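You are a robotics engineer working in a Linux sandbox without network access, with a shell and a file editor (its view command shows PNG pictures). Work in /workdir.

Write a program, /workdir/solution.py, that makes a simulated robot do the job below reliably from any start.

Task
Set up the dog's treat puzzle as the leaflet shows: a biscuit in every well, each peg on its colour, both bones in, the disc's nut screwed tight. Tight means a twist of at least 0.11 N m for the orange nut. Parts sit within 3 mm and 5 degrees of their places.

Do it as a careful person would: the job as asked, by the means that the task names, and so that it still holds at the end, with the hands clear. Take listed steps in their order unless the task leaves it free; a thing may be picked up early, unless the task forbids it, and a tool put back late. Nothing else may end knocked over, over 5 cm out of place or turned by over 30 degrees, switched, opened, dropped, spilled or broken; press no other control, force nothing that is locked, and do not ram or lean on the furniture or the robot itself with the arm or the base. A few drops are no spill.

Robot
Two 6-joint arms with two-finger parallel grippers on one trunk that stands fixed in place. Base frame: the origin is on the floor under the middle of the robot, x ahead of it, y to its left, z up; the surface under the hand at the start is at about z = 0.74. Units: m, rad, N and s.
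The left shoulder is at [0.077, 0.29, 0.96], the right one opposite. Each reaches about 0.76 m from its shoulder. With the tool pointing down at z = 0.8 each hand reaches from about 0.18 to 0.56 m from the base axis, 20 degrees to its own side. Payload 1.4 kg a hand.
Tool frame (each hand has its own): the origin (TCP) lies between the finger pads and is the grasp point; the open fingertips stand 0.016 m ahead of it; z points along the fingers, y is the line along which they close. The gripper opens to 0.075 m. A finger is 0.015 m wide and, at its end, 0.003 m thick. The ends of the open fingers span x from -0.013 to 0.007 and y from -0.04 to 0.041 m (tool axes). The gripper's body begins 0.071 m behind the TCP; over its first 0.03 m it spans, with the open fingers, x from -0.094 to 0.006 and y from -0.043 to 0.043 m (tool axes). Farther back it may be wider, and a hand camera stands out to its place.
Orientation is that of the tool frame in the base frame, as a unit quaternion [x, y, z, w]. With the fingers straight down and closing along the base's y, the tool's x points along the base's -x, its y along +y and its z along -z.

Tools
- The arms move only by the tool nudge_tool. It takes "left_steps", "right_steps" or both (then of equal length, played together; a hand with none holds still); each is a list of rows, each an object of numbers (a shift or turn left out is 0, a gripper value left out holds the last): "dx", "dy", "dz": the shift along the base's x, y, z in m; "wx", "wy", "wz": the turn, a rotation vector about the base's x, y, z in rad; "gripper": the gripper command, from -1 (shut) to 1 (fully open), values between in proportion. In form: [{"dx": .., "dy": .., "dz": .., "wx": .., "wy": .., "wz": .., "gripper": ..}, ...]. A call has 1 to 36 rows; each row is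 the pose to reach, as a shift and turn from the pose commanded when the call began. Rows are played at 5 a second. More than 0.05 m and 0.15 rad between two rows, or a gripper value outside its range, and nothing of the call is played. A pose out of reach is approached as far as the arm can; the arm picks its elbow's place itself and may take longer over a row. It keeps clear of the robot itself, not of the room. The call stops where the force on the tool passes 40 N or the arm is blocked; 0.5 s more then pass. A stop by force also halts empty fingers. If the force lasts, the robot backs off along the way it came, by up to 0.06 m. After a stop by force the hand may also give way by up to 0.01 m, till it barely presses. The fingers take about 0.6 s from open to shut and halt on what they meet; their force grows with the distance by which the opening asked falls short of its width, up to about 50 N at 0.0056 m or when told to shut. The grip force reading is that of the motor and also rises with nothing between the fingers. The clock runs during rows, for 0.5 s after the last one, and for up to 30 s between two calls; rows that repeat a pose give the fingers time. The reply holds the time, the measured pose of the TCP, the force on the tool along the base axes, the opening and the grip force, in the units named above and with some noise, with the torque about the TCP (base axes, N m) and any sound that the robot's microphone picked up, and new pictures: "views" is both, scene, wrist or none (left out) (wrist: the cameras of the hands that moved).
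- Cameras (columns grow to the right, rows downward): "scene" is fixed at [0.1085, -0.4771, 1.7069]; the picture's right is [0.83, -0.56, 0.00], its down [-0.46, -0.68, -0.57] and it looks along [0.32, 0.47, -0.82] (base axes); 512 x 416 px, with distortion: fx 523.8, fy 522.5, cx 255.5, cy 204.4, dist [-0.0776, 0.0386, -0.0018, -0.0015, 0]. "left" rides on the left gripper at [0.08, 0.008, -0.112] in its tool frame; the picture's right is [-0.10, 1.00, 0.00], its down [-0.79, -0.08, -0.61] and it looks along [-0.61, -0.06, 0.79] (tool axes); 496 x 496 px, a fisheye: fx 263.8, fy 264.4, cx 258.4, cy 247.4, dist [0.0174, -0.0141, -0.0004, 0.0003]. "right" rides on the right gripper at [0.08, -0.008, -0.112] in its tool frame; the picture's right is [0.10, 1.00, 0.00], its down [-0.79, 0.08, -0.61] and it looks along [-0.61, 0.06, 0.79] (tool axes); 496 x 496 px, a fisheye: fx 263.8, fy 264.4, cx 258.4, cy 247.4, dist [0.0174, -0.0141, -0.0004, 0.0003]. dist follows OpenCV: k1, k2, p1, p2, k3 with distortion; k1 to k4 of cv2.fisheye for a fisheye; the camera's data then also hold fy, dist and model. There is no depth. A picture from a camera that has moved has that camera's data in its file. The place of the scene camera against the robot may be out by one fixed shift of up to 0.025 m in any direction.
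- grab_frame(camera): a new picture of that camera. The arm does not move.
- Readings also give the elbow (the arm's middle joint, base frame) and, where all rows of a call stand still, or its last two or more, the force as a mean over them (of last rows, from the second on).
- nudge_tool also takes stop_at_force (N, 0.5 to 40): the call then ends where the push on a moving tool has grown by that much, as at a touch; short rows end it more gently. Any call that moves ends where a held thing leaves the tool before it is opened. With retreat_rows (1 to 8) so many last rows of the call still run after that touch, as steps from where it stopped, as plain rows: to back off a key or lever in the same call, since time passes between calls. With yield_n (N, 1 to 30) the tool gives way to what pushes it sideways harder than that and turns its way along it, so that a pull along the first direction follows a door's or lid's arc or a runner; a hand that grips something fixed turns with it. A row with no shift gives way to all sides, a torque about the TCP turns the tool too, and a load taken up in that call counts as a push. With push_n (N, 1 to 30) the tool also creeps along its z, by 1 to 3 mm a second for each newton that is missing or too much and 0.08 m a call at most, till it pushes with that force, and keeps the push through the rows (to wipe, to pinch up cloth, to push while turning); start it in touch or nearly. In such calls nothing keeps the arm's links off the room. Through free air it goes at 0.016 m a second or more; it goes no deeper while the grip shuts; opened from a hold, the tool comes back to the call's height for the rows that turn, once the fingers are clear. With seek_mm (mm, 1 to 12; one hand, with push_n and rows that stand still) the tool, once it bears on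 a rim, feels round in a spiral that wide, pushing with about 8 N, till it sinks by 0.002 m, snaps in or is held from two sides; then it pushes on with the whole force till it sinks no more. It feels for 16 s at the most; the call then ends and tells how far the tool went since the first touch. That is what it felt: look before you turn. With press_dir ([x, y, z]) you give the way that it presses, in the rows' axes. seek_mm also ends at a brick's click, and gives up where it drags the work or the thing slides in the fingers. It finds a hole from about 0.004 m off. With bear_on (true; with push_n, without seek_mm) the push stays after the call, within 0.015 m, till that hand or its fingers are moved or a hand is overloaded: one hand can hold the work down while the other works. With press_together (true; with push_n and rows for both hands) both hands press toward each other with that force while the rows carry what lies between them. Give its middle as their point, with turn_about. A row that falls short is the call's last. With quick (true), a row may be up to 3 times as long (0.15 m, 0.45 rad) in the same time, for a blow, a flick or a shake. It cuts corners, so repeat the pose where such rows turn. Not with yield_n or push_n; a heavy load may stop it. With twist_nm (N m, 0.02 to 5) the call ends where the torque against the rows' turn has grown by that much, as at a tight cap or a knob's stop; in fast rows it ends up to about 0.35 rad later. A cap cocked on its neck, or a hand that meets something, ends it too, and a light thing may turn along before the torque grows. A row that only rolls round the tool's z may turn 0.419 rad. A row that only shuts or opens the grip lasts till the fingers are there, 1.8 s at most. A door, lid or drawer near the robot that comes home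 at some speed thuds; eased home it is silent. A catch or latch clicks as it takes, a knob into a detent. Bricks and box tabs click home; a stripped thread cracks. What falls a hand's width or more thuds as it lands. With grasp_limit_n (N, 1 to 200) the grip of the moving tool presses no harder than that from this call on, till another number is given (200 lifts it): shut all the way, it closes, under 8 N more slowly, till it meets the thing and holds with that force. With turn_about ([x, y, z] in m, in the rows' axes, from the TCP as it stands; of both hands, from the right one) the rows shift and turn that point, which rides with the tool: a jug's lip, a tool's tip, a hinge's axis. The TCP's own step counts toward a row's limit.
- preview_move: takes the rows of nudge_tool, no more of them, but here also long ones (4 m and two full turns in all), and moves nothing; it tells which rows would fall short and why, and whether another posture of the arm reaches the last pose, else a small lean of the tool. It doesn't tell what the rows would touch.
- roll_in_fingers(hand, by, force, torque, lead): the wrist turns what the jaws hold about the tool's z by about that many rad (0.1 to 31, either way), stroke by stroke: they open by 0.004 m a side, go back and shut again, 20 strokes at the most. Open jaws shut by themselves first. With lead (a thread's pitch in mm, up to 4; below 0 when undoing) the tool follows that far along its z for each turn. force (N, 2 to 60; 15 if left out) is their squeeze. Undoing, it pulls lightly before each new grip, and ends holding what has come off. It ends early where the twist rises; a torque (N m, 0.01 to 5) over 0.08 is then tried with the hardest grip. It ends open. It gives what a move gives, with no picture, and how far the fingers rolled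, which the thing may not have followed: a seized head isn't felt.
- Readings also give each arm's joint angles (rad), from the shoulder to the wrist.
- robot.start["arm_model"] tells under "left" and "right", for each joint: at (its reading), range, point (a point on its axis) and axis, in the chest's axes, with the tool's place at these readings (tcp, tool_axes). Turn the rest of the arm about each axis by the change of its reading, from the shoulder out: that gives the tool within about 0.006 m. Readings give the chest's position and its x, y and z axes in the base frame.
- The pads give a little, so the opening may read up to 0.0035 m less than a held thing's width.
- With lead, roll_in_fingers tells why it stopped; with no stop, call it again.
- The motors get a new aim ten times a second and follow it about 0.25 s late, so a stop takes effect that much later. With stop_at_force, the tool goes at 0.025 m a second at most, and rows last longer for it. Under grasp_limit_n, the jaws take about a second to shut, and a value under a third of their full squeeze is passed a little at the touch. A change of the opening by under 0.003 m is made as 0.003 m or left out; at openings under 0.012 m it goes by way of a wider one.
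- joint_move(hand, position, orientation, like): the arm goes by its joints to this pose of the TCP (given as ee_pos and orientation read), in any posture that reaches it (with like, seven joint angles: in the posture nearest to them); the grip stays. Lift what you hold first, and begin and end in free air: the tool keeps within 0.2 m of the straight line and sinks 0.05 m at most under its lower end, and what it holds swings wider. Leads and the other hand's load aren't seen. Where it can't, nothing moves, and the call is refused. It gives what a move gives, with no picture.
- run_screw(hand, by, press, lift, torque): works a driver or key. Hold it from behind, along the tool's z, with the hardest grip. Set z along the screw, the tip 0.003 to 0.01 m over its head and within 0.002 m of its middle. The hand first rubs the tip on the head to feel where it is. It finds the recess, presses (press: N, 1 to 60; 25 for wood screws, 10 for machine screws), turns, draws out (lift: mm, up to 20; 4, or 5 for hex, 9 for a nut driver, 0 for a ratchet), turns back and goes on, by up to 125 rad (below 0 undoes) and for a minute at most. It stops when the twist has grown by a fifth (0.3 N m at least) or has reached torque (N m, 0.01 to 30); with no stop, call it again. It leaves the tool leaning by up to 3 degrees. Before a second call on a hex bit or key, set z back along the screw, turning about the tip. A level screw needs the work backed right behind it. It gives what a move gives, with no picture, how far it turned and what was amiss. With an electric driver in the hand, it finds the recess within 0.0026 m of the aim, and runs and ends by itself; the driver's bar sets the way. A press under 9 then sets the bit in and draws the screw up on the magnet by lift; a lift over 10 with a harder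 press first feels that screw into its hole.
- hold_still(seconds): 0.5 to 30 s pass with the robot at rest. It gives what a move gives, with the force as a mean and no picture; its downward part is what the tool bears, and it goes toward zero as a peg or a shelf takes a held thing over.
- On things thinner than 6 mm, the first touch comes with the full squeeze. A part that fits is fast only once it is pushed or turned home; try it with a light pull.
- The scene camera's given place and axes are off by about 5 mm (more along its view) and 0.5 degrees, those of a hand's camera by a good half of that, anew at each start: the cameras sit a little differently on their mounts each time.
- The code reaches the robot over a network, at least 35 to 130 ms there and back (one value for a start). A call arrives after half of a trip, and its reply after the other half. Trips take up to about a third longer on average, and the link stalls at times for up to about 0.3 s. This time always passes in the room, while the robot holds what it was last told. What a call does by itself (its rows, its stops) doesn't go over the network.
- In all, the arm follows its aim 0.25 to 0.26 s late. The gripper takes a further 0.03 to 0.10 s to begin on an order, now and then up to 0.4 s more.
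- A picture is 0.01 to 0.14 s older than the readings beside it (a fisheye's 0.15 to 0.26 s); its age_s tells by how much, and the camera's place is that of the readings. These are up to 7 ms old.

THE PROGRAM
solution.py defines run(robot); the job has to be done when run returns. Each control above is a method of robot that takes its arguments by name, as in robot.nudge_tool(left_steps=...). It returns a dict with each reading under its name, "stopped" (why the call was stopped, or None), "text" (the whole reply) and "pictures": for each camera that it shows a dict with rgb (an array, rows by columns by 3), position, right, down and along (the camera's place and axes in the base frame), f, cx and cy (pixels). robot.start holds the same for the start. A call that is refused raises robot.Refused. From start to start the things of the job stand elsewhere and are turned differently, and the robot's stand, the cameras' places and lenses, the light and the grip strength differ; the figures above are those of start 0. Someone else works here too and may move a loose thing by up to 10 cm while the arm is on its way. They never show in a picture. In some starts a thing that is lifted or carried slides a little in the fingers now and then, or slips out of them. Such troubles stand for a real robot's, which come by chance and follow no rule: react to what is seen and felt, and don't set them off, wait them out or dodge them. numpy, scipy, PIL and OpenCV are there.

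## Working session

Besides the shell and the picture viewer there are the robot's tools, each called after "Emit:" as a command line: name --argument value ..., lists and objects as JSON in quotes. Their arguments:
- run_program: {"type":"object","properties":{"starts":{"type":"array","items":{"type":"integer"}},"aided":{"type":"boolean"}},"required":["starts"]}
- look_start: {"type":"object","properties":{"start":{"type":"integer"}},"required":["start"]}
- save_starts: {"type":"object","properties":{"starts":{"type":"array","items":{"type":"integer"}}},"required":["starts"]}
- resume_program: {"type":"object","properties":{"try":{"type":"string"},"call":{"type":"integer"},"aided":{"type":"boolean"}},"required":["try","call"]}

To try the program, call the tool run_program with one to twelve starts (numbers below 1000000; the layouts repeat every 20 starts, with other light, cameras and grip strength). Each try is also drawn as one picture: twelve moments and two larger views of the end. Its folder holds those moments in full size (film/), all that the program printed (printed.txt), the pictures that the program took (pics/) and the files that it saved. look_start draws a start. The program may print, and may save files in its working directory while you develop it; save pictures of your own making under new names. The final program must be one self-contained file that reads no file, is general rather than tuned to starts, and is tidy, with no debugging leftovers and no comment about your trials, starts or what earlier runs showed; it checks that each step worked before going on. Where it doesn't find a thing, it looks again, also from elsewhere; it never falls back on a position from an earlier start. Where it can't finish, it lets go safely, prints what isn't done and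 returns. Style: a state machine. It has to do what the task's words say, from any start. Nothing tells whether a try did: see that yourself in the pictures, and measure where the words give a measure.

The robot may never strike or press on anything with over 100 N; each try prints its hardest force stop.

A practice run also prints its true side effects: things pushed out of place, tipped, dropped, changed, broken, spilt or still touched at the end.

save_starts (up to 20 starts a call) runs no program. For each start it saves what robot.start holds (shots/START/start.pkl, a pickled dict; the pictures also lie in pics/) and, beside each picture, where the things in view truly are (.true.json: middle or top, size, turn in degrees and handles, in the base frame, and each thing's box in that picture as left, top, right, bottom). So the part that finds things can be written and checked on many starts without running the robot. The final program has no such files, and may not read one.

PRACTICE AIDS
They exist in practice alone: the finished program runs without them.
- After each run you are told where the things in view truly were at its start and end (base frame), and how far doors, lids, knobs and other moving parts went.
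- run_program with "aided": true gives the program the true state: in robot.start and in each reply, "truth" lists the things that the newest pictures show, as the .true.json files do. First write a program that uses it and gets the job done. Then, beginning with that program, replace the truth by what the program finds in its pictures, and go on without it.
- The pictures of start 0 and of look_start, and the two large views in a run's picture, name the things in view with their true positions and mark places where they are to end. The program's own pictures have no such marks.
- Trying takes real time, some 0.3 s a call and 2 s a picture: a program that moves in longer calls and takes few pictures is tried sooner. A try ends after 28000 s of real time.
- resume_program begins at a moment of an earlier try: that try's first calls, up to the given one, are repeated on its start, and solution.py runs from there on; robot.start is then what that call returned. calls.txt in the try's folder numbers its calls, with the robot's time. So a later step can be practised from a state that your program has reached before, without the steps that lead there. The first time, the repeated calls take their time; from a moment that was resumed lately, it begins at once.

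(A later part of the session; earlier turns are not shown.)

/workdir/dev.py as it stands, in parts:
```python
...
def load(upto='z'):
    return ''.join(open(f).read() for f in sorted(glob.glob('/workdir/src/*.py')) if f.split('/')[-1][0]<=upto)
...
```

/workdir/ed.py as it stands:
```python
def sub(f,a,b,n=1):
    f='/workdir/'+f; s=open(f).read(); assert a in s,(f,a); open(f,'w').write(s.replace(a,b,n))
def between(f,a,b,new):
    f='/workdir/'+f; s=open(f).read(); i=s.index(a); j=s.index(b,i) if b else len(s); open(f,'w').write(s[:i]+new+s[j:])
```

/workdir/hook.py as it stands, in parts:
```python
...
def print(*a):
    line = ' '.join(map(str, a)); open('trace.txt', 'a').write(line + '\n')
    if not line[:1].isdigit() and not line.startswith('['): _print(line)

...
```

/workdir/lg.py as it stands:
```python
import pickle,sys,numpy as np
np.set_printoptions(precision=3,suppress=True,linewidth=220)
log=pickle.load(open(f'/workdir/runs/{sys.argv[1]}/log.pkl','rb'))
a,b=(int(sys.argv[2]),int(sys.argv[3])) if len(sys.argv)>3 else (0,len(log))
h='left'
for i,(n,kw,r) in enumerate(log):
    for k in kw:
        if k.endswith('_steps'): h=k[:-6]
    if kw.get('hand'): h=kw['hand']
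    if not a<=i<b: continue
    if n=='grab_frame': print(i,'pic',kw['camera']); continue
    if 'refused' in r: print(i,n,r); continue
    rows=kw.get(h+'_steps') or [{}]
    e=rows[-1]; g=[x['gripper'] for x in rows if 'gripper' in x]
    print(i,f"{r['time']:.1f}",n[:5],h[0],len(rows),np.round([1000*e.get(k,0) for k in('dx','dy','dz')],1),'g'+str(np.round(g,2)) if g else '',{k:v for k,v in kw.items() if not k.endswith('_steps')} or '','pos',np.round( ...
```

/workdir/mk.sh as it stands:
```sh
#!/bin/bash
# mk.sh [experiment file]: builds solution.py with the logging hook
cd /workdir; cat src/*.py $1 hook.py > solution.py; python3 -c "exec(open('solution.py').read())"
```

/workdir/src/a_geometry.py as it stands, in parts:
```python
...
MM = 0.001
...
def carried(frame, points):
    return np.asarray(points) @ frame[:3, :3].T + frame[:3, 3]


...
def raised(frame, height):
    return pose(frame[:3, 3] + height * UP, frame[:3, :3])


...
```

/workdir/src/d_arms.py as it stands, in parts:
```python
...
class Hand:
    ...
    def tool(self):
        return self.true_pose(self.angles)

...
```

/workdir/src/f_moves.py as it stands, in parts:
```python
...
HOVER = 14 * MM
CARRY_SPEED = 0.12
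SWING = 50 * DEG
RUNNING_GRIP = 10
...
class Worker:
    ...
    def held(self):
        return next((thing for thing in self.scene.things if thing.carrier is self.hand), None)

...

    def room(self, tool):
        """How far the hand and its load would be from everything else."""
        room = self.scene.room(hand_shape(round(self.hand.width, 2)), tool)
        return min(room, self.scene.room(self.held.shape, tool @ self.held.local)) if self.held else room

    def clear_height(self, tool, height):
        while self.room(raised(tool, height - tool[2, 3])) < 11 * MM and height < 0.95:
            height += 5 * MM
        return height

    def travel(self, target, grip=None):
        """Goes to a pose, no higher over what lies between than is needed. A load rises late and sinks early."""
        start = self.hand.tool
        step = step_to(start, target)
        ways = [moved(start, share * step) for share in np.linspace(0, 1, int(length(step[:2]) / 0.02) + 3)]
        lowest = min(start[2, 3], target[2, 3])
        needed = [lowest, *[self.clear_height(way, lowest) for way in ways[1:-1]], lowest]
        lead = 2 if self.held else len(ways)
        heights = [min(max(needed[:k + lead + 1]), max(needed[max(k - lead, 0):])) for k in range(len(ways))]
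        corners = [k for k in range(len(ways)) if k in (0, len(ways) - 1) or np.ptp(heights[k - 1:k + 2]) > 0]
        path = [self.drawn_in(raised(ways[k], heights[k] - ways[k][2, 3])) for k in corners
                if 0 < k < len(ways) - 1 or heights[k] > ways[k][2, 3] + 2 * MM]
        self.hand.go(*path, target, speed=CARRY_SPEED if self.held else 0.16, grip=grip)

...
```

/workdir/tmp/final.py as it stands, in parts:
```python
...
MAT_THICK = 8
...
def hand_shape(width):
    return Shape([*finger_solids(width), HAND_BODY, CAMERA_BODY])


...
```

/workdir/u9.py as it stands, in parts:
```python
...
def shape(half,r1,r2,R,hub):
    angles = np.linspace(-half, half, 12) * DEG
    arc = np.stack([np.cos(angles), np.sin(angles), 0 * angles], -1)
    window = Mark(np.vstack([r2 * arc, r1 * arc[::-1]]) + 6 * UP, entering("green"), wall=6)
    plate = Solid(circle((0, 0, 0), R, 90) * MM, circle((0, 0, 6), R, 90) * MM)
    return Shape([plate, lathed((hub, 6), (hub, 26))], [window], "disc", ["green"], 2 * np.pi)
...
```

```bash
cd /workdir && sed -n '/state  \[\] DISC/,/sink disc/p' runs/030_start8/trace.txt | cut -c1-120;  python3 lg.py 030_start8 74 92 q | cut -c1-220; python3 - <<'E'
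import pickle,numpy as np
np.set_printoptions(precision=1,suppress=True,linewidth=200)
log=pickle.load(open('/workdir/runs/030_start8/log.pkl','rb'))
for i in range(76,92):
    n,kw,r=log[i]
    print(i,n,[(t['centre'],t['yaw'],t['tilt']) for t in r.get('truth') or [] if 'disc' in t['name'] or 'puzzle' in t['name']])
for i in (80,81,82,83):
    rows=log[i][1].get('left_steps')
    if rows: print(i,np.array([[1000*x.get(k,0) for k in ('dx','dy','dz')] for x in rows]).tolist() if 0 else np.array([[1000*x.get(k,0) for k in ('dx','dy','dz')] for x in rows]).T); print(log[i][2]['text'][:400])
E
```

```text
68 state  [] DISC
68 plan disc [612.1, 400.5, 751.7] left [10.0, 22.0, 56.0, -35.0]
73 settle  [0.1, -0.9, -1.4, 3.9, -1.4, -3.4] 1
76 take disc [-0.9, -1.0, -5.1, 2.0, 5.6, -1.9] 0.96
79 settle  [0.4, -0.3, 1.0, 2.6, 4.0, -1.2] 3
80 width disc [30.4]
83 fits disc [] 0.97 385 0.97 383
83 load disc [4.5, -0.3, 23.4] 1.76
86 fits disc [] 0.96 379 0.96 379
86 load disc [4.5, -0.1, 23.5] 10.34
89 fits disc [] 0.91 362 0.92 363
89 load disc [4.4, -0.1, 23.8] 1.4
93 fits disc [] 0.9 357 0.9 357
93 load disc [4.4, -0.1, 23.8] 0.61
93 bring disc [2.5, 1.9, 3.0, -6.4, -8.6, 2.9] [-1.2 -1.1 -4.9]
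97 fits disc [] 0.92 364 0.92 364
97 load disc [4.4, -0.1, 23.8] 0.41
97 bring disc [0.5, -0.3, 2.7, -4.2, -5.9, -0.7] [ 1.1  0.6 -2.2]
101 fits disc [] 0.91 361 0.91 361
101 load disc [4.4, -0.1, 23.6] 0.32
101 sink disc [-0.7, -0.5, -26.8, 0.6, 5.6, -0.6] [1.09, -0.67, 6.5]
74 108.2 hold_ l 1 [0 0 0]  {'seconds': 0.5} pos [605.4 399.6 777.7] F [0.62, 0.06, 0.4] Tz 0.03 w 0.0561 0.0 ('q', [-0.183, 1.147, 0.0, 0.869, 0.752, 1.552, -0.03]) 
75 pic left
76 109.6 nudge l 3 [ 0.3  0.5 -0.1]   pos [605.4 399.6 777.6] F [0.5, 0.5, 0.6] Tz 0.02 w 0.0561 0.1 ('q', [-0.183, 1.147, 0.0, 0.869, 0.752, 1.552, -0.03]) 
77 110.8 nudge l 3 [-0.5 -0.6 -3. ]   pos [605.6 399.4 775.8] F [0.0, -0.2, 0.8] Tz -0.01 w 0.0561 0.1 ('q', [-0.183, 1.148, 0.0, 0.874, 0.745, 1.552, -0.03]) 
78 112.0 nudge l 3 [-0.6 -0.7 -1.9]   pos [604.1 398.7 771.6] F [-0.9, 0.5, 0.3] Tz 0.03 w 0.0561 0.1 ('q', [-0.183, 1.148, 0.0, 0.89, 0.731, 1.552, -0.03]) 
79 113.9 nudge l 2 [0. 0. 0.] g[-1.] {'grasp_limit_n': 30} pos [604.7 400.1 770.4] F [-1.94, -0.27, 0.37] Tz -0.01 w 0.0304 29.6 ('q', [-0.183, 1.157, 0.0, 0.878, 0.737, 1.555, -0.033]) 
80 115.5 nudge l 5 [ 0.1  1.5 27.8]   pos [598.6 399.  783.8] F [-0.2, -0.2, -1.9] Tz 0.01 w 0.0304 29.7 ('q', [-0.183, 1.15, 0.0, 0.829, 0.824, 1.555, -0.033]) 
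81 116.6 hold_ l 1 [0 0 0]  {'seconds': 0.5} pos [598.7 399.  783.9] F [-0.14, 0.23, -1.35] Tz 0.0 w 0.0304 30.0 ('q', [-0.183, 1.15, 0.0, 0.829, 0.824, 1.555, -0.033]) 
82 pic left
83 121.3 nudge l 18 [ -82.6 -312.8   50.6]   pos [533.3 148.  844.5] F [1.9, 9.9, 0.7] Tz 0.07 w 0.0304 29.7 ('q', [0.361, 0.84, 0.0, 1.178, 0.806, 1.707, -0.066]) 
84 122.4 hold_ l 1 [0 0 0]  {'seconds': 0.5} pos [533.2 148.  844.5] F [1.68, 9.75, 0.52] Tz 0.05 w 0.0304 29.9 ('q', [0.361, 0.84, 0.0, 1.178, 0.806, 1.707, -0.066]) 
85 pic left
86 125.1 nudge l 8 [ 2.7 -7.6  2.2]   pos [520.5  82.9 845.8] F [-1.7, 1.7, -0.9] Tz 0.01 w 0.0304 29.4 ('q', [0.433, 0.873, 0.0, 1.11, 0.822, 1.532, -0.045]) 
87 126.2 hold_ l 1 [0 0 0]  {'seconds': 0.5} pos [520.5  82.8 845.8] F [-1.38, 0.93, -0.97] Tz 0.0 w 0.0304 29.5 ('q', [0.433, 0.873, 0.0, 1.11, 0.822, 1.532, -0.045]) 
88 pic left
89 127.6 nudge l 3 [1.7 4.9 0.3]   pos [522.   84.3 845.5] F [-1.0, 0.7, -1.4] Tz 0.01 w 0.0304 29.7 ('q', [0.428, 0.874, 0.0, 1.105, 0.822, 1.532, -0.047]) 
90 129.0 nudge l 4 [  0.7   1.6 -10. ]   pos [525.   85.1 840.4] F [1.1, -0.5, 0.0] Tz 0.02 w 0.0304 29.6 ('q', [0.426, 0.878, 0.0, 1.122, 0.791, 1.532, -0.051]) 
91 130.0 hold_ l 1 [0 0 0]  {'seconds': 0.5} pos [525.   85.1 840.4] F [1.15, -0.68, 0.78] Tz 0.02 w 0.0304 29.1 ('q', [0.424, 0.878, 0.0, 1.122, 0.791, 1.532, -0.051]) 
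76 nudge_tool [([0.53, 0.085, 0.779], -90.0, 0), ([0.609, 0.399, 0.761], -138.0, 0)]
77 nudge_tool [([0.53, 0.085, 0.779], -90.0, 0), ([0.609, 0.399, 0.761], -138.0, 0)]
78 nudge_tool [([0.53, 0.085, 0.779], -90.0, 0), ([0.609, 0.399, 0.761], -138.0, 0)]
79 nudge_tool [([0.53, 0.085, 0.779], -90.0, 0), ([0.609, 0.4, 0.761], -138.0, 0)]
80 nudge_tool [([0.53, 0.085, 0.779], -90.0, 0), ([0.602, 0.398, 0.774], -138.0, 2)]
81 hold_still [([0.53, 0.085, 0.779], -90.0, 0), ([0.602, 0.398, 0.774], -138.0, 2)]
82 grab_frame [([0.53, 0.085, 0.779], -90.0, 0), ([0.602, 0.398, 0.774], -138.0, 2)]
83 nudge_tool [([0.53, 0.083, 0.779], -90.0, 0), ([0.538, 0.153, 0.836], -167.0, 11)]
84 hold_still [([0.53, 0.083, 0.779], -90.0, 0), ([0.538, 0.153, 0.836], -167.0, 11)]
85 grab_frame [([0.53, 0.083, 0.779], -90.0, 0), ([0.538, 0.153, 0.836], -167.0, 11)]
86 nudge_tool [([0.53, 0.083, 0.779], -90.0, 0), ([0.523, 0.081, 0.836], -173.0, 2)]
87 hold_still [([0.53, 0.083, 0.779], -90.0, 0), ([0.523, 0.081, 0.836], -173.0, 2)]
88 grab_frame [([0.53, 0.083, 0.779], -90.0, 0), ([0.523, 0.081, 0.836], -173.0, 2)]
89 nudge_tool [([0.53, 0.083, 0.779], -90.0, 0), ([0.524, 0.08, 0.836], -173.0, 1)]
90 nudge_tool [([0.53, 0.083, 0.779], -90.0, 0), ([0.527, 0.081, 0.831], -173.0, 1)]
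91 hold_still [([0.53, 0.083, 0.779], -90.0, 0), ([0.527, 0.081, 0.831], -173.0, 1)]
80 [[ 0.   0.   0.1  0.1  0.1]
 [ 0.2  0.7  1.2  1.5  1.5]
 [ 4.6 13.9 23.2 27.8 27.8]]
time: 115.5
left_ee_pos: [0.5986, 0.399, 0.7838]
left_orientation: [-0.073, 0.983, 0.011, 0.167]
left_ft_force: [-0.2, -0.2, -1.9]
left_torque: [0.01, -0.02, 0.01]
left_width: 0.0304
left_grasp_force: 29.7
left_joint angles: [-0.183, 1.15, 0.0, 0.829, 0.824, 1.555, -0.033]
left_elbow: [0.3171, 0.3481, 1.0679]
right_ee_pos: [0.3028, -0.4308, 0.9595]
right_orientation: [0.28, 0.959, 0.007, -0.044]
r
83 [[  -3.8  -11.5  -16.3  -20.   -25.3  -30.7  -36.1  -41.5  -46.9  -52.3  -54.9  -58.1  -63.5  -69.   -74.4  -79.8  -82.6  -82.6]
 [  -9.6  -28.9  -44.   -59.3  -80.9 -102.9 -124.9 -146.9 -168.9 -190.9 -201.3 -213.9 -235.9 -257.9 -279.9 -301.8 -312.8 -312.8]
 [  -4.5  -13.5   -4.7   10.1   13.2   13.2   13.2   13.1   13.1   13.1   32.4   48.2   48.8   49.3   49.8   50.4   50.6   50.6]]
time: 121.3
left_ee_pos: [0.5333, 0.148, 0.8445]
left_orientation: [0.198, 0.965, 0.043, 0.166]
left_ft_force: [1.9, 9.9, 0.7]
left_torque: [0.1, -0.04, 0.07]
left_width: 0.0304
left_grasp_force: 29.7
left_joint angles: [0.361, 0.84, 0.0, 1.178, 0.806, 1.707, -0.066]
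left_elbow: [0.2619, 0.2229, 1.1361]
right_ee_pos: [0.3027, -0.4309, 0.9595]
right_orientation: [0.28, 0.959, 0.007, -0.044]
right_f
```

```bash
cd /workdir && python3 - <<'E'
from ed import *
between('src/f_moves.py', '    def room(self, tool):', '    def travel(', '''    def room(self, tool):
        """How far the hand and its load would be from the table and everything on it."""
        bodies = [(hand_shape(round(self.hand.width, 2)), tool)]
        if self.held:
            bodies.append((self.held.shape, tool @ self.held.local))
        lowest = min(carried(frame, shape.points)[:, 2].min() for shape, frame in bodies)
        return min(lowest - self.scene.table - MAT_THICK * MM, *[self.scene.room(*body) for body in bodies])

    def clear_height(self, tool, height):
        while self.room(raised(tool, height - tool[2, 3])) < TRAVEL_ROOM and height < 0.95:
            height += 4 * MM
        return height

''')
sub('src/f_moves.py', '''CARRY_SPEED = 0.12
''', '''TRAVEL_ROOM = 24 * MM
CARRY_SPEED = 0.12
''')
E
grep -H ' load ' runs/02[3489]_start*/trace.txt runs/030*/trace.txt | awk '$NF>4' | cut -c1-100; python3 - <<'E'
import pickle,glob,numpy as np
for f in sorted(glob.glob('/workdir/runs/02[489]_start*/log.pkl')+glob.glob('/workdir/runs/030*/log.pkl')):
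    log=pickle.load(open(f,'rb')); out=[]
    for i,(n,kw,r) in enumerate(log):
        if n!='nudge_tool' or 'refused' in r or r['stopped']: continue
        h='left' if 'left_steps' in kw else 'right'
        e=kw[h+'_steps'][-1]
        if np.hypot(e['dx'],e['dy'])>0.06 and i+1<len(log) and log[i+1][0]=='hold_still':
            F=np.array(log[i+1][2].get(h+'_mean force',log[i+1][2][h+'_ft_force']))
            if np.linalg.norm(F)>6.5: out.append((i,F.round(1).tolist()))
    print(f.split('/')[-2],out)
E
```

```text
runs/023_start11/trace.txt:272 load biscuit [5.2, 0.2, 24.8] 5.44
runs/023_start11/trace.txt:276 load biscuit [2.7, 0.6, 28.4] 5.18
runs/024_start16/trace.txt:334 load biscuit [4.3, 0.2, 23.5] 7.76
runs/028_start17/trace.txt:779 load bone [4.2, 0.4, 26.1] 11.46
runs/028_start20/trace.txt:322 load biscuit [0.8, 0.5, 23.8] 7.19
runs/028_start21/trace.txt:755 load red peg [6.2, -0.1, 42.4] 16.49
runs/029_start12/trace.txt:574 load disc [1.5, -0.2, 24.1] 6.43
runs/029_start3/trace.txt:1059 load bone [8.5, 0.2, 26.9] 8.96
runs/030_start8/trace.txt:86 load disc [4.5, -0.1, 23.5] 10.34
024_start13 []
024_start14 []
024_start15 [(851, [-6.9, 3.2, -2.2])]
024_start16 []
028_start17 []
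028_start18 []
028_start19 []
028_start20 []
028_start21 []
028_start22 []
029_start12 []
029_start17 []
029_start3 []
029_start8 []
030_start14 []
030_start5 []
030_start8 [(83, [1.7, 9.8, 0.5])]
```

```bash
cd /workdir && grep -v -e settle -e state runs/028_start21/trace.txt | awk '($1>=735 && $1<=790) || /Setback/' | cut -c1-120; python3 lg.py 028_start21 746 760 | cut -c1-220; echo; grep -v -e settle -e state runs/028_start17/trace.txt | awk '($1>=760 && $1<=792)' | cut -c1-120; python3 lg.py 028_start17 770 784 | cut -c1-200
```

```text
Setback at each peg on its colour: stopped in row 9 (left hand): the held thing left the tool; the commanded pose is now
735 sits red peg [] None
738 sits red peg [] None
741 sits red peg [] None
744 sits red peg [] None
744 plan red peg [480.7, 263.6, 751.3] left [-85.0, 14.0, 56.0, 70.0]
751 take red peg [-0.7, -0.5, -1.5, 2.3, -2.7, 2.9] 0.96
752 width red peg [32.2]
755 fits red peg [] 1.0 88 1.0 88
755 load red peg [6.2, -0.1, 42.4] 16.49
758 fits red peg [] 0.9 52 0.98 55
758 load red peg [6.2, -0.2, 42.9] 1.21
762 fits red peg [] 0.88 42 0.91 43
762 load red peg [5.9, -0.1, 43.3] 0.82
762 bring red peg [1.2, -1.2, 1.6, 5.2, -13.3, 7.5] [-0.8  0.4 -2.4]
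766 fits red peg [] 0.85 57 0.89 58
766 load red peg [6.1, -0.0, 43.1] 0.16
766 bring red peg [0.4, 0.3, 0.2, -2.7, 0.9, -0.5] [ 0.2 -0.6 -1. ]
769 fits red peg [] 0.81 22 0.89 25
769 load red peg [6.2, 0.0, 43.0] 0.1
769 sink red peg [-0.1, 0.3, 1.0, -1.5, 1.0, -0.3] [-0.65, 0.32, 2.27]
775 sits red peg [-0.7, 0.0, -0.3, 0.9, -1.0, -1.1] (1.0, 44)
775 plan bone [647.3, -154.2, 747.3] right [15.0, 30.0, 42.0, -15.0]
784 take bone [-0.6, 0.4, -6.9, 0.2, 8.3, 1.7] 0.94
789 take bone [-1.2, -0.4, -0.6, -0.2, 0.4, -2.5] 0.95
790 width bone [13.5]
746 pic left
747 1315.2 nudge l 3 [0.6 3.  0.3]   pos [477.9 256.6 816.4] F [-1.0, 1.1, -0.4] Tz 0.04 w 0.0562 0.1  
748 1316.8 nudge l 5 [ -0.1  -0.1 -29. ]   pos [478.8 256.5 789.6] F [0.4, -0.6, 0.5] Tz 0.0 w 0.0562 0.1  
749 1317.9 hold_ l 1 [0 0 0]  {'seconds': 0.5} pos [478.8 256.6 789.6] F [0.17, -0.02, 0.44] Tz 0.02 w 0.0562 0.2  
750 pic left
751 1320.4 nudge l 2 [0. 0. 0.] g[-1.] {'grasp_limit_n': 20} pos [479.1 256.8 787.8] F [-0.61, -0.1, 0.72] Tz 0.0 w 0.0322 18.1  
752 1322.1 nudge l 5 [ 1.   0.3 27.7]   pos [477.4 257.4 808.3] F [3.8, -0.3, -1.4] Tz 0.01 w 0.0322 18.0  
753 1323.2 hold_ l 1 [0 0 0]  {'seconds': 0.5} pos [477.8 257.  808.5] F [0.83, -0.14, -0.89] Tz -0.02 w 0.0322 18.1  
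754 pic left
755 1327.7 nudge l 18 [-20.9 -62.5  19.1]   pos [455.9 196.1 828.8] F [0.8, -0.6, 0.1] Tz -0.04 w 0.0322 17.7  
756 1328.8 hold_ l 1 [0 0 0]  {'seconds': 0.5} pos [455.9 196.1 828.8] F [1.2, -0.04, -0.32] Tz -0.03 w 0.0322 17.5  
757 pic left
758 1330.3 nudge l 3 [-0.1 -1.9  0.9]   pos [455.3 194.  829.1] F [1.5, -0.1, -0.7] Tz 0.03 w 0.0322 17.8  
759 1331.7 nudge l 4 [ -0.  -0. -10.]   pos [456.5 193.7 825.1] F [0.7, -0.8, 0.7] Tz 0.01 w 0.0322 17.8  

762 plan bone [632.4, -100.2, 748.8] right [6.0, 34.0, 42.0, -6.0]
769 take bone [-1.3, 1.8, -3.3, -0.6, -1.3, 3.0] 0.91
776 width bone [13.6]
779 fits bone [] 0.97 151 0.96 150
779 load bone [4.2, 0.4, 26.1] 11.46
782 fits bone [] 0.88 138 0.87 136
782 load bone [4.2, 0.4, 25.7] 1.16
786 fits bone [] 0.97 152 0.97 152
786 load bone [4.2, 0.4, 25.7] 1.48
786 bring bone [5.3, -4.0, 4.0, -11.2, -23.2, -15.5] [-7.2  6.9 -8. ]
790 fits bone [] 0.99 155 0.99 155
790 load bone [4.2, 0.4, 25.9] 0.13
790 bring bone [1.8, -1.7, 1.9, -0.4, 2.3, -0.5] [-2.4  3.2 -4.4]
770 1314.9 nudge r 3 [-0.9  1.3 -1.9]   pos [619.3 -87.  782.6] F [-0.9, -1.2, 1.3] Tz 0.02 w 0.0437 0.1  
771 1316.1 nudge r 3 [-1.1  2.1 -1.7]   pos [619.9 -87.  781.7] F [-0.4, -1.1, 1.9] Tz 0.06 w 0.0437 0.0  
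772 1317.3 nudge r 3 [-1.   0.9 -0.4]   pos [620.1 -87.2 781.3] F [0.5, -1.0, 2.6] Tz 0.09 w 0.0437 0.0  
773 1318.5 nudge r 3 [-1.2  1.3  0. ]   pos [620.  -87.7 780.7] F [1.6, -0.4, 1.4] Tz 0.05 w 0.0437 0.0  
774 1319.7 nudge r 3 [-1.1  1.9  0.3]   pos [619.7 -87.5 780.7] F [-1.3, -2.1, 1.6] Tz 0.0 w 0.0437 0.1  
775 1322.3 nudge r 2 [0. 0. 0.] g[-1.] {'grasp_limit_n': 20} pos [614.8 -81.  776.6] F [-0.79, -0.75, 0.35] Tz 0.02 w 0.0136 19.9  
776 1323.9 nudge r 5 [-3.3  3.5 23.6]   pos [608.5 -79.8 790. ] F [1.7, 1.1, -0.7] Tz -0.01 w 0.0136 20.2  
777 1325.0 hold_ r 1 [0 0 0]  {'seconds': 0.5} pos [608.5 -79.7 790.1] F [1.14, 0.83, -0.85] Tz 0.0 w 0.0136 20.4  
778 pic right
779 1328.4 nudge r 12 [-151.    67.7   20.4]   pos [459.4  -9.6 819.2] F [0.6, -0.3, 0.5] Tz 0.01 w 0.0136 20.6  
780 1329.5 hold_ r 1 [0 0 0]  {'seconds': 0.5} pos [459.4  -9.6 819.3] F [-0.02, -0.21, 0.31] Tz 0.01 w 0.0136 19.4  
781 pic right
782 1331.0 nudge r 3 [ 0.3 -0.5 -0.2]   pos [459.6  -9.7 819.2] F [-1.1, -0.2, 0.2] Tz -0.01 w 0.0136 20.1  
783 1332.3 nudge r 4 [  0.    0.1 -10. ]   pos [458.4 -10.  809.5] F [0.8, -0.4, 0.3] Tz 0.01 w 0.0136 20.2  
```

```bash
cd /workdir && grep -v -e settle -e state runs/028_start21/trace.txt | grep -B6 Setback | cut -c1-120; python3 - <<'E'
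import pickle,numpy as np,glob
np.set_printoptions(precision=1,suppress=True,linewidth=200)
for f in sorted(glob.glob('/workdir/runs/02*_start*/log.pkl')):
    log=pickle.load(open(f,'rb'))
    for i,(n,kw,r) in enumerate(log):
        if n=='nudge_tool' and 'left the tool' in (r.get('stopped') or ''):
            h='left' if 'left_steps' in kw else 'right'
            rows=kw[h+'_steps']
            if any('gripper' in x for x in rows): continue
            prev=[l for l in log[:i] if h+'_ee_pos' in l[2]][-1][2]
            print(f.split('/')[-2],i,r['stopped'][:32],'from',np.array(prev[h+'_ee_pos'])*1000,'to',np.array(r[h+'_ee_pos'])*1000,r[h+'_ft_force'])
            print(np.array([[1000*x.get(k,0) for k in ('dx','dy','dz')] for x in rows]).T)
E
```

```text
707 sits yellow peg [-0.2, -0.6, -0.0, 1.1, -0.7, 1.6] (0.8, 37)
707 plan red peg [466.2, 367.3, 750.9] left [9.0, 10.0, 56.0, -24.0]
715 take red peg [-0.4, -1.1, 0.4, -0.7, 8.5, -3.5] 0.95
716 width red peg [32.8]
719 fits red peg [] 0.98 100 0.98 102
719 load red peg [5.2, -0.3, 41.0] 1.09
Setback at each peg on its colour: stopped in row 9 (left hand): the held thing left the tool; the commanded pose is now
020_start3 755 stopped in row 1 (left hand): th from [445.3 431.9 812.2] to [445.3 431.5 811.3] [-0.8, -0.7, 0.2]
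[[-0.6 -1.2 -1.2]
 [-0.2 -0.4 -0.4]
 [-2.  -4.  -4. ]]
020_start5 410 stopped in row 5 (left hand): th from [605.4 401.  796.4] to [586.3 362.1 858.7] [-1.0, 1.0, -0.2]
[[  -3.3   -9.8  -16.2  -21.   -25.8  -30.7  -35.6  -40.4  -45.3  -50.1  -55.   -59.8  -64.7  -69.6  -74.4  -79.3  -84.1  -85.1  -85.1]
 [  -0.6   -1.8   -4.9  -27.7  -50.7  -73.7  -96.7 -119.7 -142.6 -165.6 -188.6 -211.6 -234.6 -257.6 -280.6 -303.5 -326.5 -330.8 -330.8]
 [  11.3   33.8   54.4   54.5   54.5   54.5   54.5   54.6   54.6   54.6   54.7   54.7   54.7   54.8   54.8   54.8   54.9   47.5   47.5]]
020_start6 661 stopped in row 5 (left hand): th from [443.6 433.  810.1] to [469.2 365.  837.5] [2.2, 0.1, 1.0]
[[  -0.9    1.7    9.5   17.4   25.3   33.1   41.    48.8   56.7   64.6   71.9   78.    83.    86.4   86.4   86.4]
 [  -0.4  -10.3  -31.4  -52.5  -73.7  -94.8 -115.9 -137.  -158.2 -179.3 -198.9 -215.2 -228.7 -238.1 -238.1 -238.1]
 [  11.2   23.7   23.7   23.7   23.8   23.8   23.8   23.9   23.9   23.9   23.9   23.9   24.    19.5    8.3    8.3]]
028_start21 719 stopped in row 9 (left hand): th from [459.1 371.4 809.9] to [461.6 212.1 833.5] [3.2, 0.3, 0.3]
[[  -0.4   -1.2   -2.    -1.9   -1.7   -1.6   -1.4   -1.2   -1.1   -1.    -1. ]
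 [ -10.5  -31.5  -52.4  -65.2  -82.  -103.2 -124.5 -145.7 -166.9 -177.5 -177.5]
 [  -1.6   -4.8   -8.     8.3   16.8   16.6   16.4   16.2   16.    15.9   15.9]]
029_start17 1004 stopped in row 6 (right hand): t from [575.3 -13.7 818.6] to [553.7 -17.3 832. ] [0.7, 0.5, -1.4]
[[ -2.5  -7.4 -12.4 -17.3 -19.8 -19.8]
 [ -0.1  -0.2  -0.3  -0.5  -0.5  -0.5]
 [  3.7  11.1  18.5  25.8  29.5  29.5]]
```

```bash
cd /workdir && ./mk.sh && python3 mk_final.py tmp/final.py && cp -r src bak/src_031
```

```text
1968 lines
```

Emit:
run_program --starts '[23,24,25,26,27,28,29,30]'

```text
start 23: the program ran to its end; ended at 1448 s after 848 calls; force stops 0; side effects: none; picture: runs/031_start23/film.png
truly, at the start (base frame, m): treat puzzle base middle [0.53, 0.085, 0.779], turned -90.0 degrees; dog biscuit middle [0.435, -0.201, 0.757], turned -166.0 degrees; dog biscuit middle [0.448, -0.255, 0.757], turned -126.0 degrees; dog biscuit middle [0.461, -0.309, 0.757], turned -86.0 degrees; dog biscuit middle [0.487, -0.191, 0.757], turned -46.0 degrees; dog biscuit middle [0.5, -0.245, 0.757], turned -6.0 degrees; dog biscuit middle [0.514, -0.3, 0.757], turned 34.0 degrees; dog biscuit middle [0.539, -0.181, 0.757], turned 74.0 degrees; dog biscuit middle [0.552, -0.235, 0.757], turned 114.0 degrees; dog biscuit middle [0.566, -0.29, 0.757], turned 154.0 degrees; red peg middle [0.462, 0.368, 0.769], turned -168.0 degrees; yellow peg middle [0.449, 0.433, 0.769], turned -168.0 degrees; blue peg middle [0.476, 0.303, 0.769], turned -168.0 degrees; bone lid middle [0.628, -0.149, 0.76], turned -76.0 degrees; bone lid middle [0.646, -0.222, 0.76], turned -76.0 degrees; green disc middle [0.609, 0.399, 0.761], turned -138.0 degrees
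truly, at the end (base frame, m): treat puzzle base middle [0.53, 0.085, 0.779], turned -90.0 degrees; red peg middle [0.462, 0.195, 0.792], turned 169.0 degrees; yellow peg middle [0.531, 0.194, 0.792], turned 161.0 degrees; blue peg middle [0.599, 0.195, 0.792], turned -180.0 degrees; bone lid middle [0.582, -0.025, 0.783], turned -90.0 degrees; bone lid middle [0.479, -0.024, 0.783], turned -90.0 degrees; green disc middle [0.53, 0.084, 0.79], turned -91.0 degrees; orange nut middle [0.53, 0.085, 0.814], turned -40.0 degrees; grey peg board middle [0.565, 0.39, 0.744], turned -78.0 degrees; grey biscuit board middle [0.56, -0.229, 0.744], turned -76.0 degrees
None state  [] CALIBRATE

start 24: the program ran to its end; ended at 1527 s after 919 calls; force stops 0; side effects: none; picture: runs/031_start24/film.png
truly, at the start (base frame, m): treat puzzle base middle [0.53, 0.085, 0.779], turned -90.0 degrees; dog biscuit middle [0.437, -0.196, 0.757], turned -168.0 degrees; dog biscuit middle [0.448, -0.251, 0.757], turned -128.0 degrees; dog biscuit middle [0.459, -0.306, 0.757], turned -88.0 degrees; dog biscuit middle [0.489, -0.188, 0.757], turned -48.0 degrees; dog biscuit middle [0.501, -0.243, 0.757], turned -8.0 degrees; dog biscuit middle [0.512, -0.298, 0.757], turned 32.0 degrees; dog biscuit middle [0.542, -0.181, 0.757], turned 72.0 degrees; dog biscuit middle [0.553, -0.236, 0.757], turned 112.0 degrees; dog biscuit middle [0.564, -0.29, 0.757], turned 152.0 degrees; red peg middle [0.462, 0.368, 0.769], turned -168.0 degrees; yellow peg middle [0.449, 0.433, 0.769], turned -168.0 degrees; blue peg middle [0.476, 0.303, 0.769], turned -168.0 degrees; bone lid middle [0.632, -0.152, 0.76], turned -78.0 degrees; bone lid middle [0.647, -0.225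, 0.76], turned -78.0 degrees; green disc middle [0.609, 0.399, 0.761], turned -138.0 degrees
truly, at the end (base frame, m): treat puzzle base middle [0.53, 0.085, 0.779], turned -90.0 degrees; red peg middle [0.463, 0.194, 0.792], turned 168.0 degrees; yellow peg middle [0.531, 0.195, 0.792], turned 159.0 degrees; blue peg middle [0.597, 0.194, 0.792], turned -180.0 degrees; bone lid middle [0.581, -0.025, 0.783], turned -90.0 degrees; bone lid middle [0.478, -0.024, 0.783], turned -90.0 degrees; green disc middle [0.53, 0.085, 0.79], turned -90.0 degrees; orange nut middle [0.53, 0.085, 0.814], turned -80.0 degrees; grey peg board middle [0.565, 0.39, 0.744], turned -78.0 degrees; grey biscuit board middle [0.561, -0.23, 0.744], turned -78.0 degrees
None state  [] CALIBRATE
Setback at a biscuit in every well: the biscuit is not where it was

start 25: the program ran to its end; ended at 1702 s after 1047 calls; force stops 0; side effects: none; picture: runs/031_start25/film.png
truly, at the start (base frame, m): treat puzzle base middle [0.53, 0.085, 0.779], turned -90.0 degrees; dog biscuit middle [0.44, -0.196, 0.757], turned -167.0 degrees; dog biscuit middle [0.453, -0.25, 0.757], turned -127.0 degrees; dog biscuit middle [0.466, -0.305, 0.757], turned -87.0 degrees; dog biscuit middle [0.492, -0.186, 0.757], turned -47.0 degrees; dog biscuit middle [0.505, -0.241, 0.757], turned -7.0 degrees; dog biscuit middle [0.518, -0.295, 0.757], turned 33.0 degrees; dog biscuit middle [0.544, -0.177, 0.757], turned 73.0 degrees; dog biscuit middle [0.557, -0.231, 0.757], turned 113.0 degrees; dog biscuit middle [0.57, -0.286, 0.757], turned 153.0 degrees; red peg middle [0.462, 0.368, 0.769], turned -168.0 degrees; yellow peg middle [0.449, 0.433, 0.769], turned -168.0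 degrees; blue peg middle [0.476, 0.303, 0.769], turned -168.0 degrees; bone lid middle [0.634, -0.145, 0.76], turned -77.0 degrees; bone lid middle [0.651, -0.218, 0.76], turned -77.0 degrees; green disc middle [0.609, 0.399, 0.761], turned -138.0 degrees
truly, at the end (base frame, m): treat puzzle base middle [0.53, 0.085, 0.779], turned -90.0 degrees; red peg middle [0.462, 0.195, 0.792], turned 168.0 degrees; yellow peg middle [0.531, 0.194, 0.792], turned 161.0 degrees; blue peg middle [0.599, 0.195, 0.792], turned 176.0 degrees; bone lid middle [0.479, -0.025, 0.783], turned -90.0 degrees; bone lid middle [0.582, -0.025, 0.783], turned -90.0 degrees; green disc middle [0.53, 0.084, 0.79], turned -91.0 degrees; orange nut middle [0.53, 0.085, 0.814], turned -55.0 degrees; grey peg board middle [0.565, 0.39, 0.744], turned -78.0 degrees; grey biscuit board middle [0.565, -0.225, 0.744], turned -77.0 degrees
None state  [] CALIBRATE
Setback at each peg on its colour: stopped in row 5 (left hand): the held thing left the tool; the commanded pose is now the measured one
Setback at both bones in: the bone does not go in

start 26: the program ran to its end; ended at 1409 s after 832 calls; force stops 0; side effects: none; picture: runs/031_start26/film.png
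truly, at the start (base frame, m): treat puzzle base middle [0.53, 0.085, 0.779], turned -90.0 degrees; dog biscuit middle [0.443, -0.196, 0.757], turned -168.0 degrees; dog biscuit middle [0.455, -0.251, 0.757], turned -128.0 degrees; dog biscuit middle [0.467, -0.306, 0.757], turned -88.0 degrees; dog biscuit middle [0.496, -0.188, 0.757], turned -48.0 degrees; dog biscuit middle [0.508, -0.243, 0.757], turned -8.0 degrees; dog biscuit middle [0.52, -0.297, 0.757], turned 32.0 degrees; dog biscuit middle [0.548, -0.179, 0.757], turned 72.0 degrees; dog biscuit middle [0.56, -0.234, 0.757], turned 112.0 degrees; dog biscuit middle [0.572, -0.289, 0.757], turned 152.0 degrees; red peg middle [0.462, 0.368, 0.769], turned -168.0 degrees; yellow peg middle [0.449, 0.433, 0.769], turned -168.0 degrees; blue peg middle [0.476, 0.303, 0.769], turned -168.0 degrees; bone lid middle [0.638, -0.149, 0.76], turned -78.0 degrees; bone lid middle [0.654, -0.223, 0.76], turned -78.0 degrees; green disc middle [0.609, 0.399, 0.761], turned -138.0 degrees
truly, at the end (base frame, m): treat puzzle base middle [0.53, 0.085, 0.779], turned -90.0 degrees; red peg middle [0.462, 0.195, 0.792], turned 168.0 degrees; yellow peg middle [0.531, 0.195, 0.792], turned 160.0 degrees; blue peg middle [0.599, 0.196, 0.792], turned -180.0 degrees; bone lid middle [0.583, -0.026, 0.783], turned -90.0 degrees; bone lid middle [0.478, -0.025, 0.783], turned -90.0 degrees; green disc middle [0.53, 0.085, 0.79], turned -90.0 degrees; orange nut middle [0.53, 0.085, 0.814], turned -74.0 degrees; grey peg board middle [0.565, 0.39, 0.744], turned -78.0 degrees; grey biscuit board middle [0.568, -0.228, 0.744], turned -78.0 degrees
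None state  [] CALIBRATE

start 27: the program ran to its end; ended at 1446 s after 851 calls; force stops 0; side effects: none; picture: runs/031_start27/film.png
truly, at the start (base frame, m): treat puzzle base middle [0.53, 0.085, 0.779], turned -90.0 degrees; dog biscuit middle [0.443, -0.196, 0.757], turned -166.0 degrees; dog biscuit middle [0.457, -0.25, 0.757], turned -126.0 degrees; dog biscuit middle [0.471, -0.304, 0.757], turned -86.0 degrees; dog biscuit middle [0.495, -0.185, 0.757], turned -46.0 degrees; dog biscuit middle [0.509, -0.24, 0.757], turned -6.0 degrees; dog biscuit middle [0.523, -0.294, 0.757], turned 34.0 degrees; dog biscuit middle [0.547, -0.175, 0.757], turned 74.0 degrees; dog biscuit middle [0.561, -0.229, 0.757], turned 114.0 degrees; dog biscuit middle [0.575, -0.284, 0.757], turned 154.0 degrees; red peg middle [0.462, 0.368, 0.769], turned -168.0 degrees; yellow peg middle [0.449, 0.433, 0.769], turned -168.0 degrees; blue peg middle [0.476, 0.303, 0.769], turned -168.0 degrees; bone lid middle [0.636, -0.142, 0.76], turned -76.0 degrees; bone lid middle [0.654, -0.215, 0.76], turned -76.0 degrees; green disc middle [0.609, 0.399, 0.761], turned -138.0 degrees
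truly, at the end (base frame, m): treat puzzle base middle [0.53, 0.085, 0.779], turned -90.0 degrees; red peg middle [0.462, 0.196, 0.792], turned 168.0 degrees; yellow peg middle [0.531, 0.194, 0.792], turned 161.0 degrees; blue peg middle [0.599, 0.194, 0.792], turned -180.0 degrees; bone lid middle [0.583, -0.026, 0.783], turned -91.0 degrees; bone lid middle [0.479, -0.025, 0.783], turned -90.0 degrees; green disc middle [0.531, 0.085, 0.79], turned -91.0 degrees; orange nut middle [0.53, 0.085, 0.814], turned -54.0 degrees; grey peg board middle [0.565, 0.39, 0.744], turned -78.0 degrees; grey biscuit board middle [0.569, -0.223, 0.744], turned -76.0 degrees
None state  [] CALIBRATE

start 28: the program ran to its end; ended at 1374 s after 797 calls; force stops 0; side effects: none; picture: runs/031_start28/film.png
truly, at the start (base frame, m): treat puzzle base middle [0.53, 0.085, 0.779], turned -90.0 degrees; dog biscuit middle [0.44, -0.187, 0.757], turned -168.0 degrees; dog biscuit middle [0.452, -0.242, 0.757], turned -128.0 degrees; dog biscuit middle [0.464, -0.297, 0.757], turned -88.0 degrees; dog biscuit middle [0.493, -0.179, 0.757], turned -48.0 degrees; dog biscuit middle [0.504, -0.234, 0.757], turned -8.0 degrees; dog biscuit middle [0.516, -0.289, 0.757], turned 32.0 degrees; dog biscuit middle [0.545, -0.171, 0.757], turned 72.0 degrees; dog biscuit middle [0.557, -0.226, 0.757], turned 112.0 degrees; dog biscuit middle [0.569, -0.281, 0.757], turned 152.0 degrees; red peg middle [0.462, 0.368, 0.769], turned -168.0 degrees; yellow peg middle [0.449, 0.433, 0.769], turned -168.0 degrees; blue peg middle [0.476, 0.303, 0.769], turned -168.0 degrees; bone lid middle [0.635, -0.142, 0.76], turned -78.0 degrees; bone lid middle [0.651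, -0.215, 0.76], turned -78.0 degrees; green disc middle [0.609, 0.399, 0.761], turned -138.0 degrees
truly, at the end (base frame, m): treat puzzle base middle [0.53, 0.085, 0.779], turned -90.0 degrees; red peg middle [0.462, 0.196, 0.792], turned 169.0 degrees; yellow peg middle [0.53, 0.195, 0.792], turned 161.0 degrees; blue peg middle [0.597, 0.194, 0.792], turned 180.0 degrees; bone lid middle [0.583, -0.024, 0.783], turned -90.0 degrees; bone lid middle [0.477, -0.024, 0.783], turned -91.0 degrees; green disc middle [0.531, 0.085, 0.79], turned -91.0 degrees; orange nut middle [0.53, 0.085, 0.814], turned -57.0 degrees; grey peg board middle [0.565, 0.39, 0.744], turned -78.0 degrees; grey biscuit board middle [0.565, -0.22, 0.744], turned -78.0 degrees
None state  [] CALIBRATE

start 29: the program ran to its end; ended at 1339 s after 784 calls; force stops 0; side effects: none; picture: runs/031_start29/film.png
truly, at the start (base frame, m): treat puzzle base middle [0.53, 0.085, 0.779], turned -90.0 degrees; dog biscuit middle [0.44, -0.187, 0.757], turned -168.0 degrees; dog biscuit middle [0.452, -0.242, 0.757], turned -128.0 degrees; dog biscuit middle [0.464, -0.297, 0.757], turned -88.0 degrees; dog biscuit middle [0.493, -0.179, 0.757], turned -48.0 degrees; dog biscuit middle [0.504, -0.234, 0.757], turned -8.0 degrees; dog biscuit middle [0.516, -0.289, 0.757], turned 32.0 degrees; dog biscuit middle [0.545, -0.171, 0.757], turned 72.0 degrees; dog biscuit middle [0.557, -0.226, 0.757], turned 112.0 degrees; dog biscuit middle [0.569, -0.281, 0.757], turned 152.0 degrees; red peg middle [0.462, 0.369, 0.769], turned -167.0 degrees; yellow peg middle [0.447, 0.434, 0.769], turned -167.0 degrees; blue peg middle [0.476, 0.305, 0.769], turned -167.0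 degrees; bone lid middle [0.635, -0.142, 0.76], turned -78.0 degrees; bone lid middle [0.651, -0.215, 0.76], turned -78.0 degrees; green disc middle [0.608, 0.403, 0.761], turned -137.0 degrees
truly, at the end (base frame, m): treat puzzle base middle [0.53, 0.085, 0.779], turned -90.0 degrees; red peg middle [0.462, 0.195, 0.792], turned 169.0 degrees; yellow peg middle [0.531, 0.195, 0.792], turned 161.0 degrees; blue peg middle [0.599, 0.195, 0.792], turned -178.0 degrees; bone lid middle [0.582, -0.026, 0.783], turned -90.0 degrees; bone lid middle [0.478, -0.024, 0.783], turned -90.0 degrees; green disc middle [0.531, 0.085, 0.79], turned -91.0 degrees; orange nut middle [0.53, 0.085, 0.814], turned -76.0 degrees; grey peg board middle [0.564, 0.393, 0.744], turned -77.0 degrees; grey biscuit board middle [0.565, -0.22, 0.744], turned -78.0 degrees
None state  [] CALIBRATE

start 30: the program ran to its end; ended at 1433 s after 858 calls; force stops 0; side effects: none; picture: runs/031_start30/film.png
truly, at the start (base frame, m): treat puzzle base middle [0.53, 0.085, 0.779], turned -90.0 degrees; dog biscuit middle [0.439, -0.212, 0.757], turned -174.0 degrees; dog biscuit middle [0.445, -0.268, 0.757], turned -134.0 degrees; dog biscuit middle [0.451, -0.323, 0.757], turned -94.0 degrees; dog biscuit middle [0.492, -0.209, 0.757], turned -54.0 degrees; dog biscuit middle [0.498, -0.265, 0.757], turned -14.0 degrees; dog biscuit middle [0.504, -0.32, 0.757], turned 26.0 degrees; dog biscuit middle [0.545, -0.206, 0.757], turned 66.0 degrees; dog biscuit middle [0.551, -0.262, 0.757], turned 106.0 degrees; dog biscuit middle [0.557, -0.318, 0.757], turned 146.0 degrees; red peg middle [0.462, 0.368, 0.769], turned -168.0 degrees; yellow peg middle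 [0.449, 0.433, 0.769], turned -168.0 degrees; blue peg middle [0.476, 0.303, 0.769], turned -168.0 degrees; bone lid middle [0.638, -0.186, 0.76], turned -84.0 degrees; bone lid middle [0.646, -0.261, 0.76], turned -84.0 degrees; green disc middle [0.609, 0.399, 0.761], turned -138.0 degrees
truly, at the end (base frame, m): treat puzzle base middle [0.53, 0.085, 0.779], turned -90.0 degrees; red peg middle [0.461, 0.194, 0.792], turned 168.0 degrees; yellow peg middle [0.53, 0.196, 0.792], turned 161.0 degrees; blue peg middle [0.599, 0.194, 0.792], turned -179.0 degrees; bone lid middle [0.583, -0.025, 0.783], turned -90.0 degrees; bone lid middle [0.477, -0.026, 0.783], turned -90.0 degrees; green disc middle [0.529, 0.085, 0.79], turned -90.0 degrees; orange nut middle [0.53, 0.085, 0.814], turned -31.0 degrees; grey peg board middle [0.565, 0.39, 0.744], turned -78.0 degrees; grey biscuit board middle [0.56, -0.257, 0.744], turned -84.0 degrees
None state  [] CALIBRATE
```

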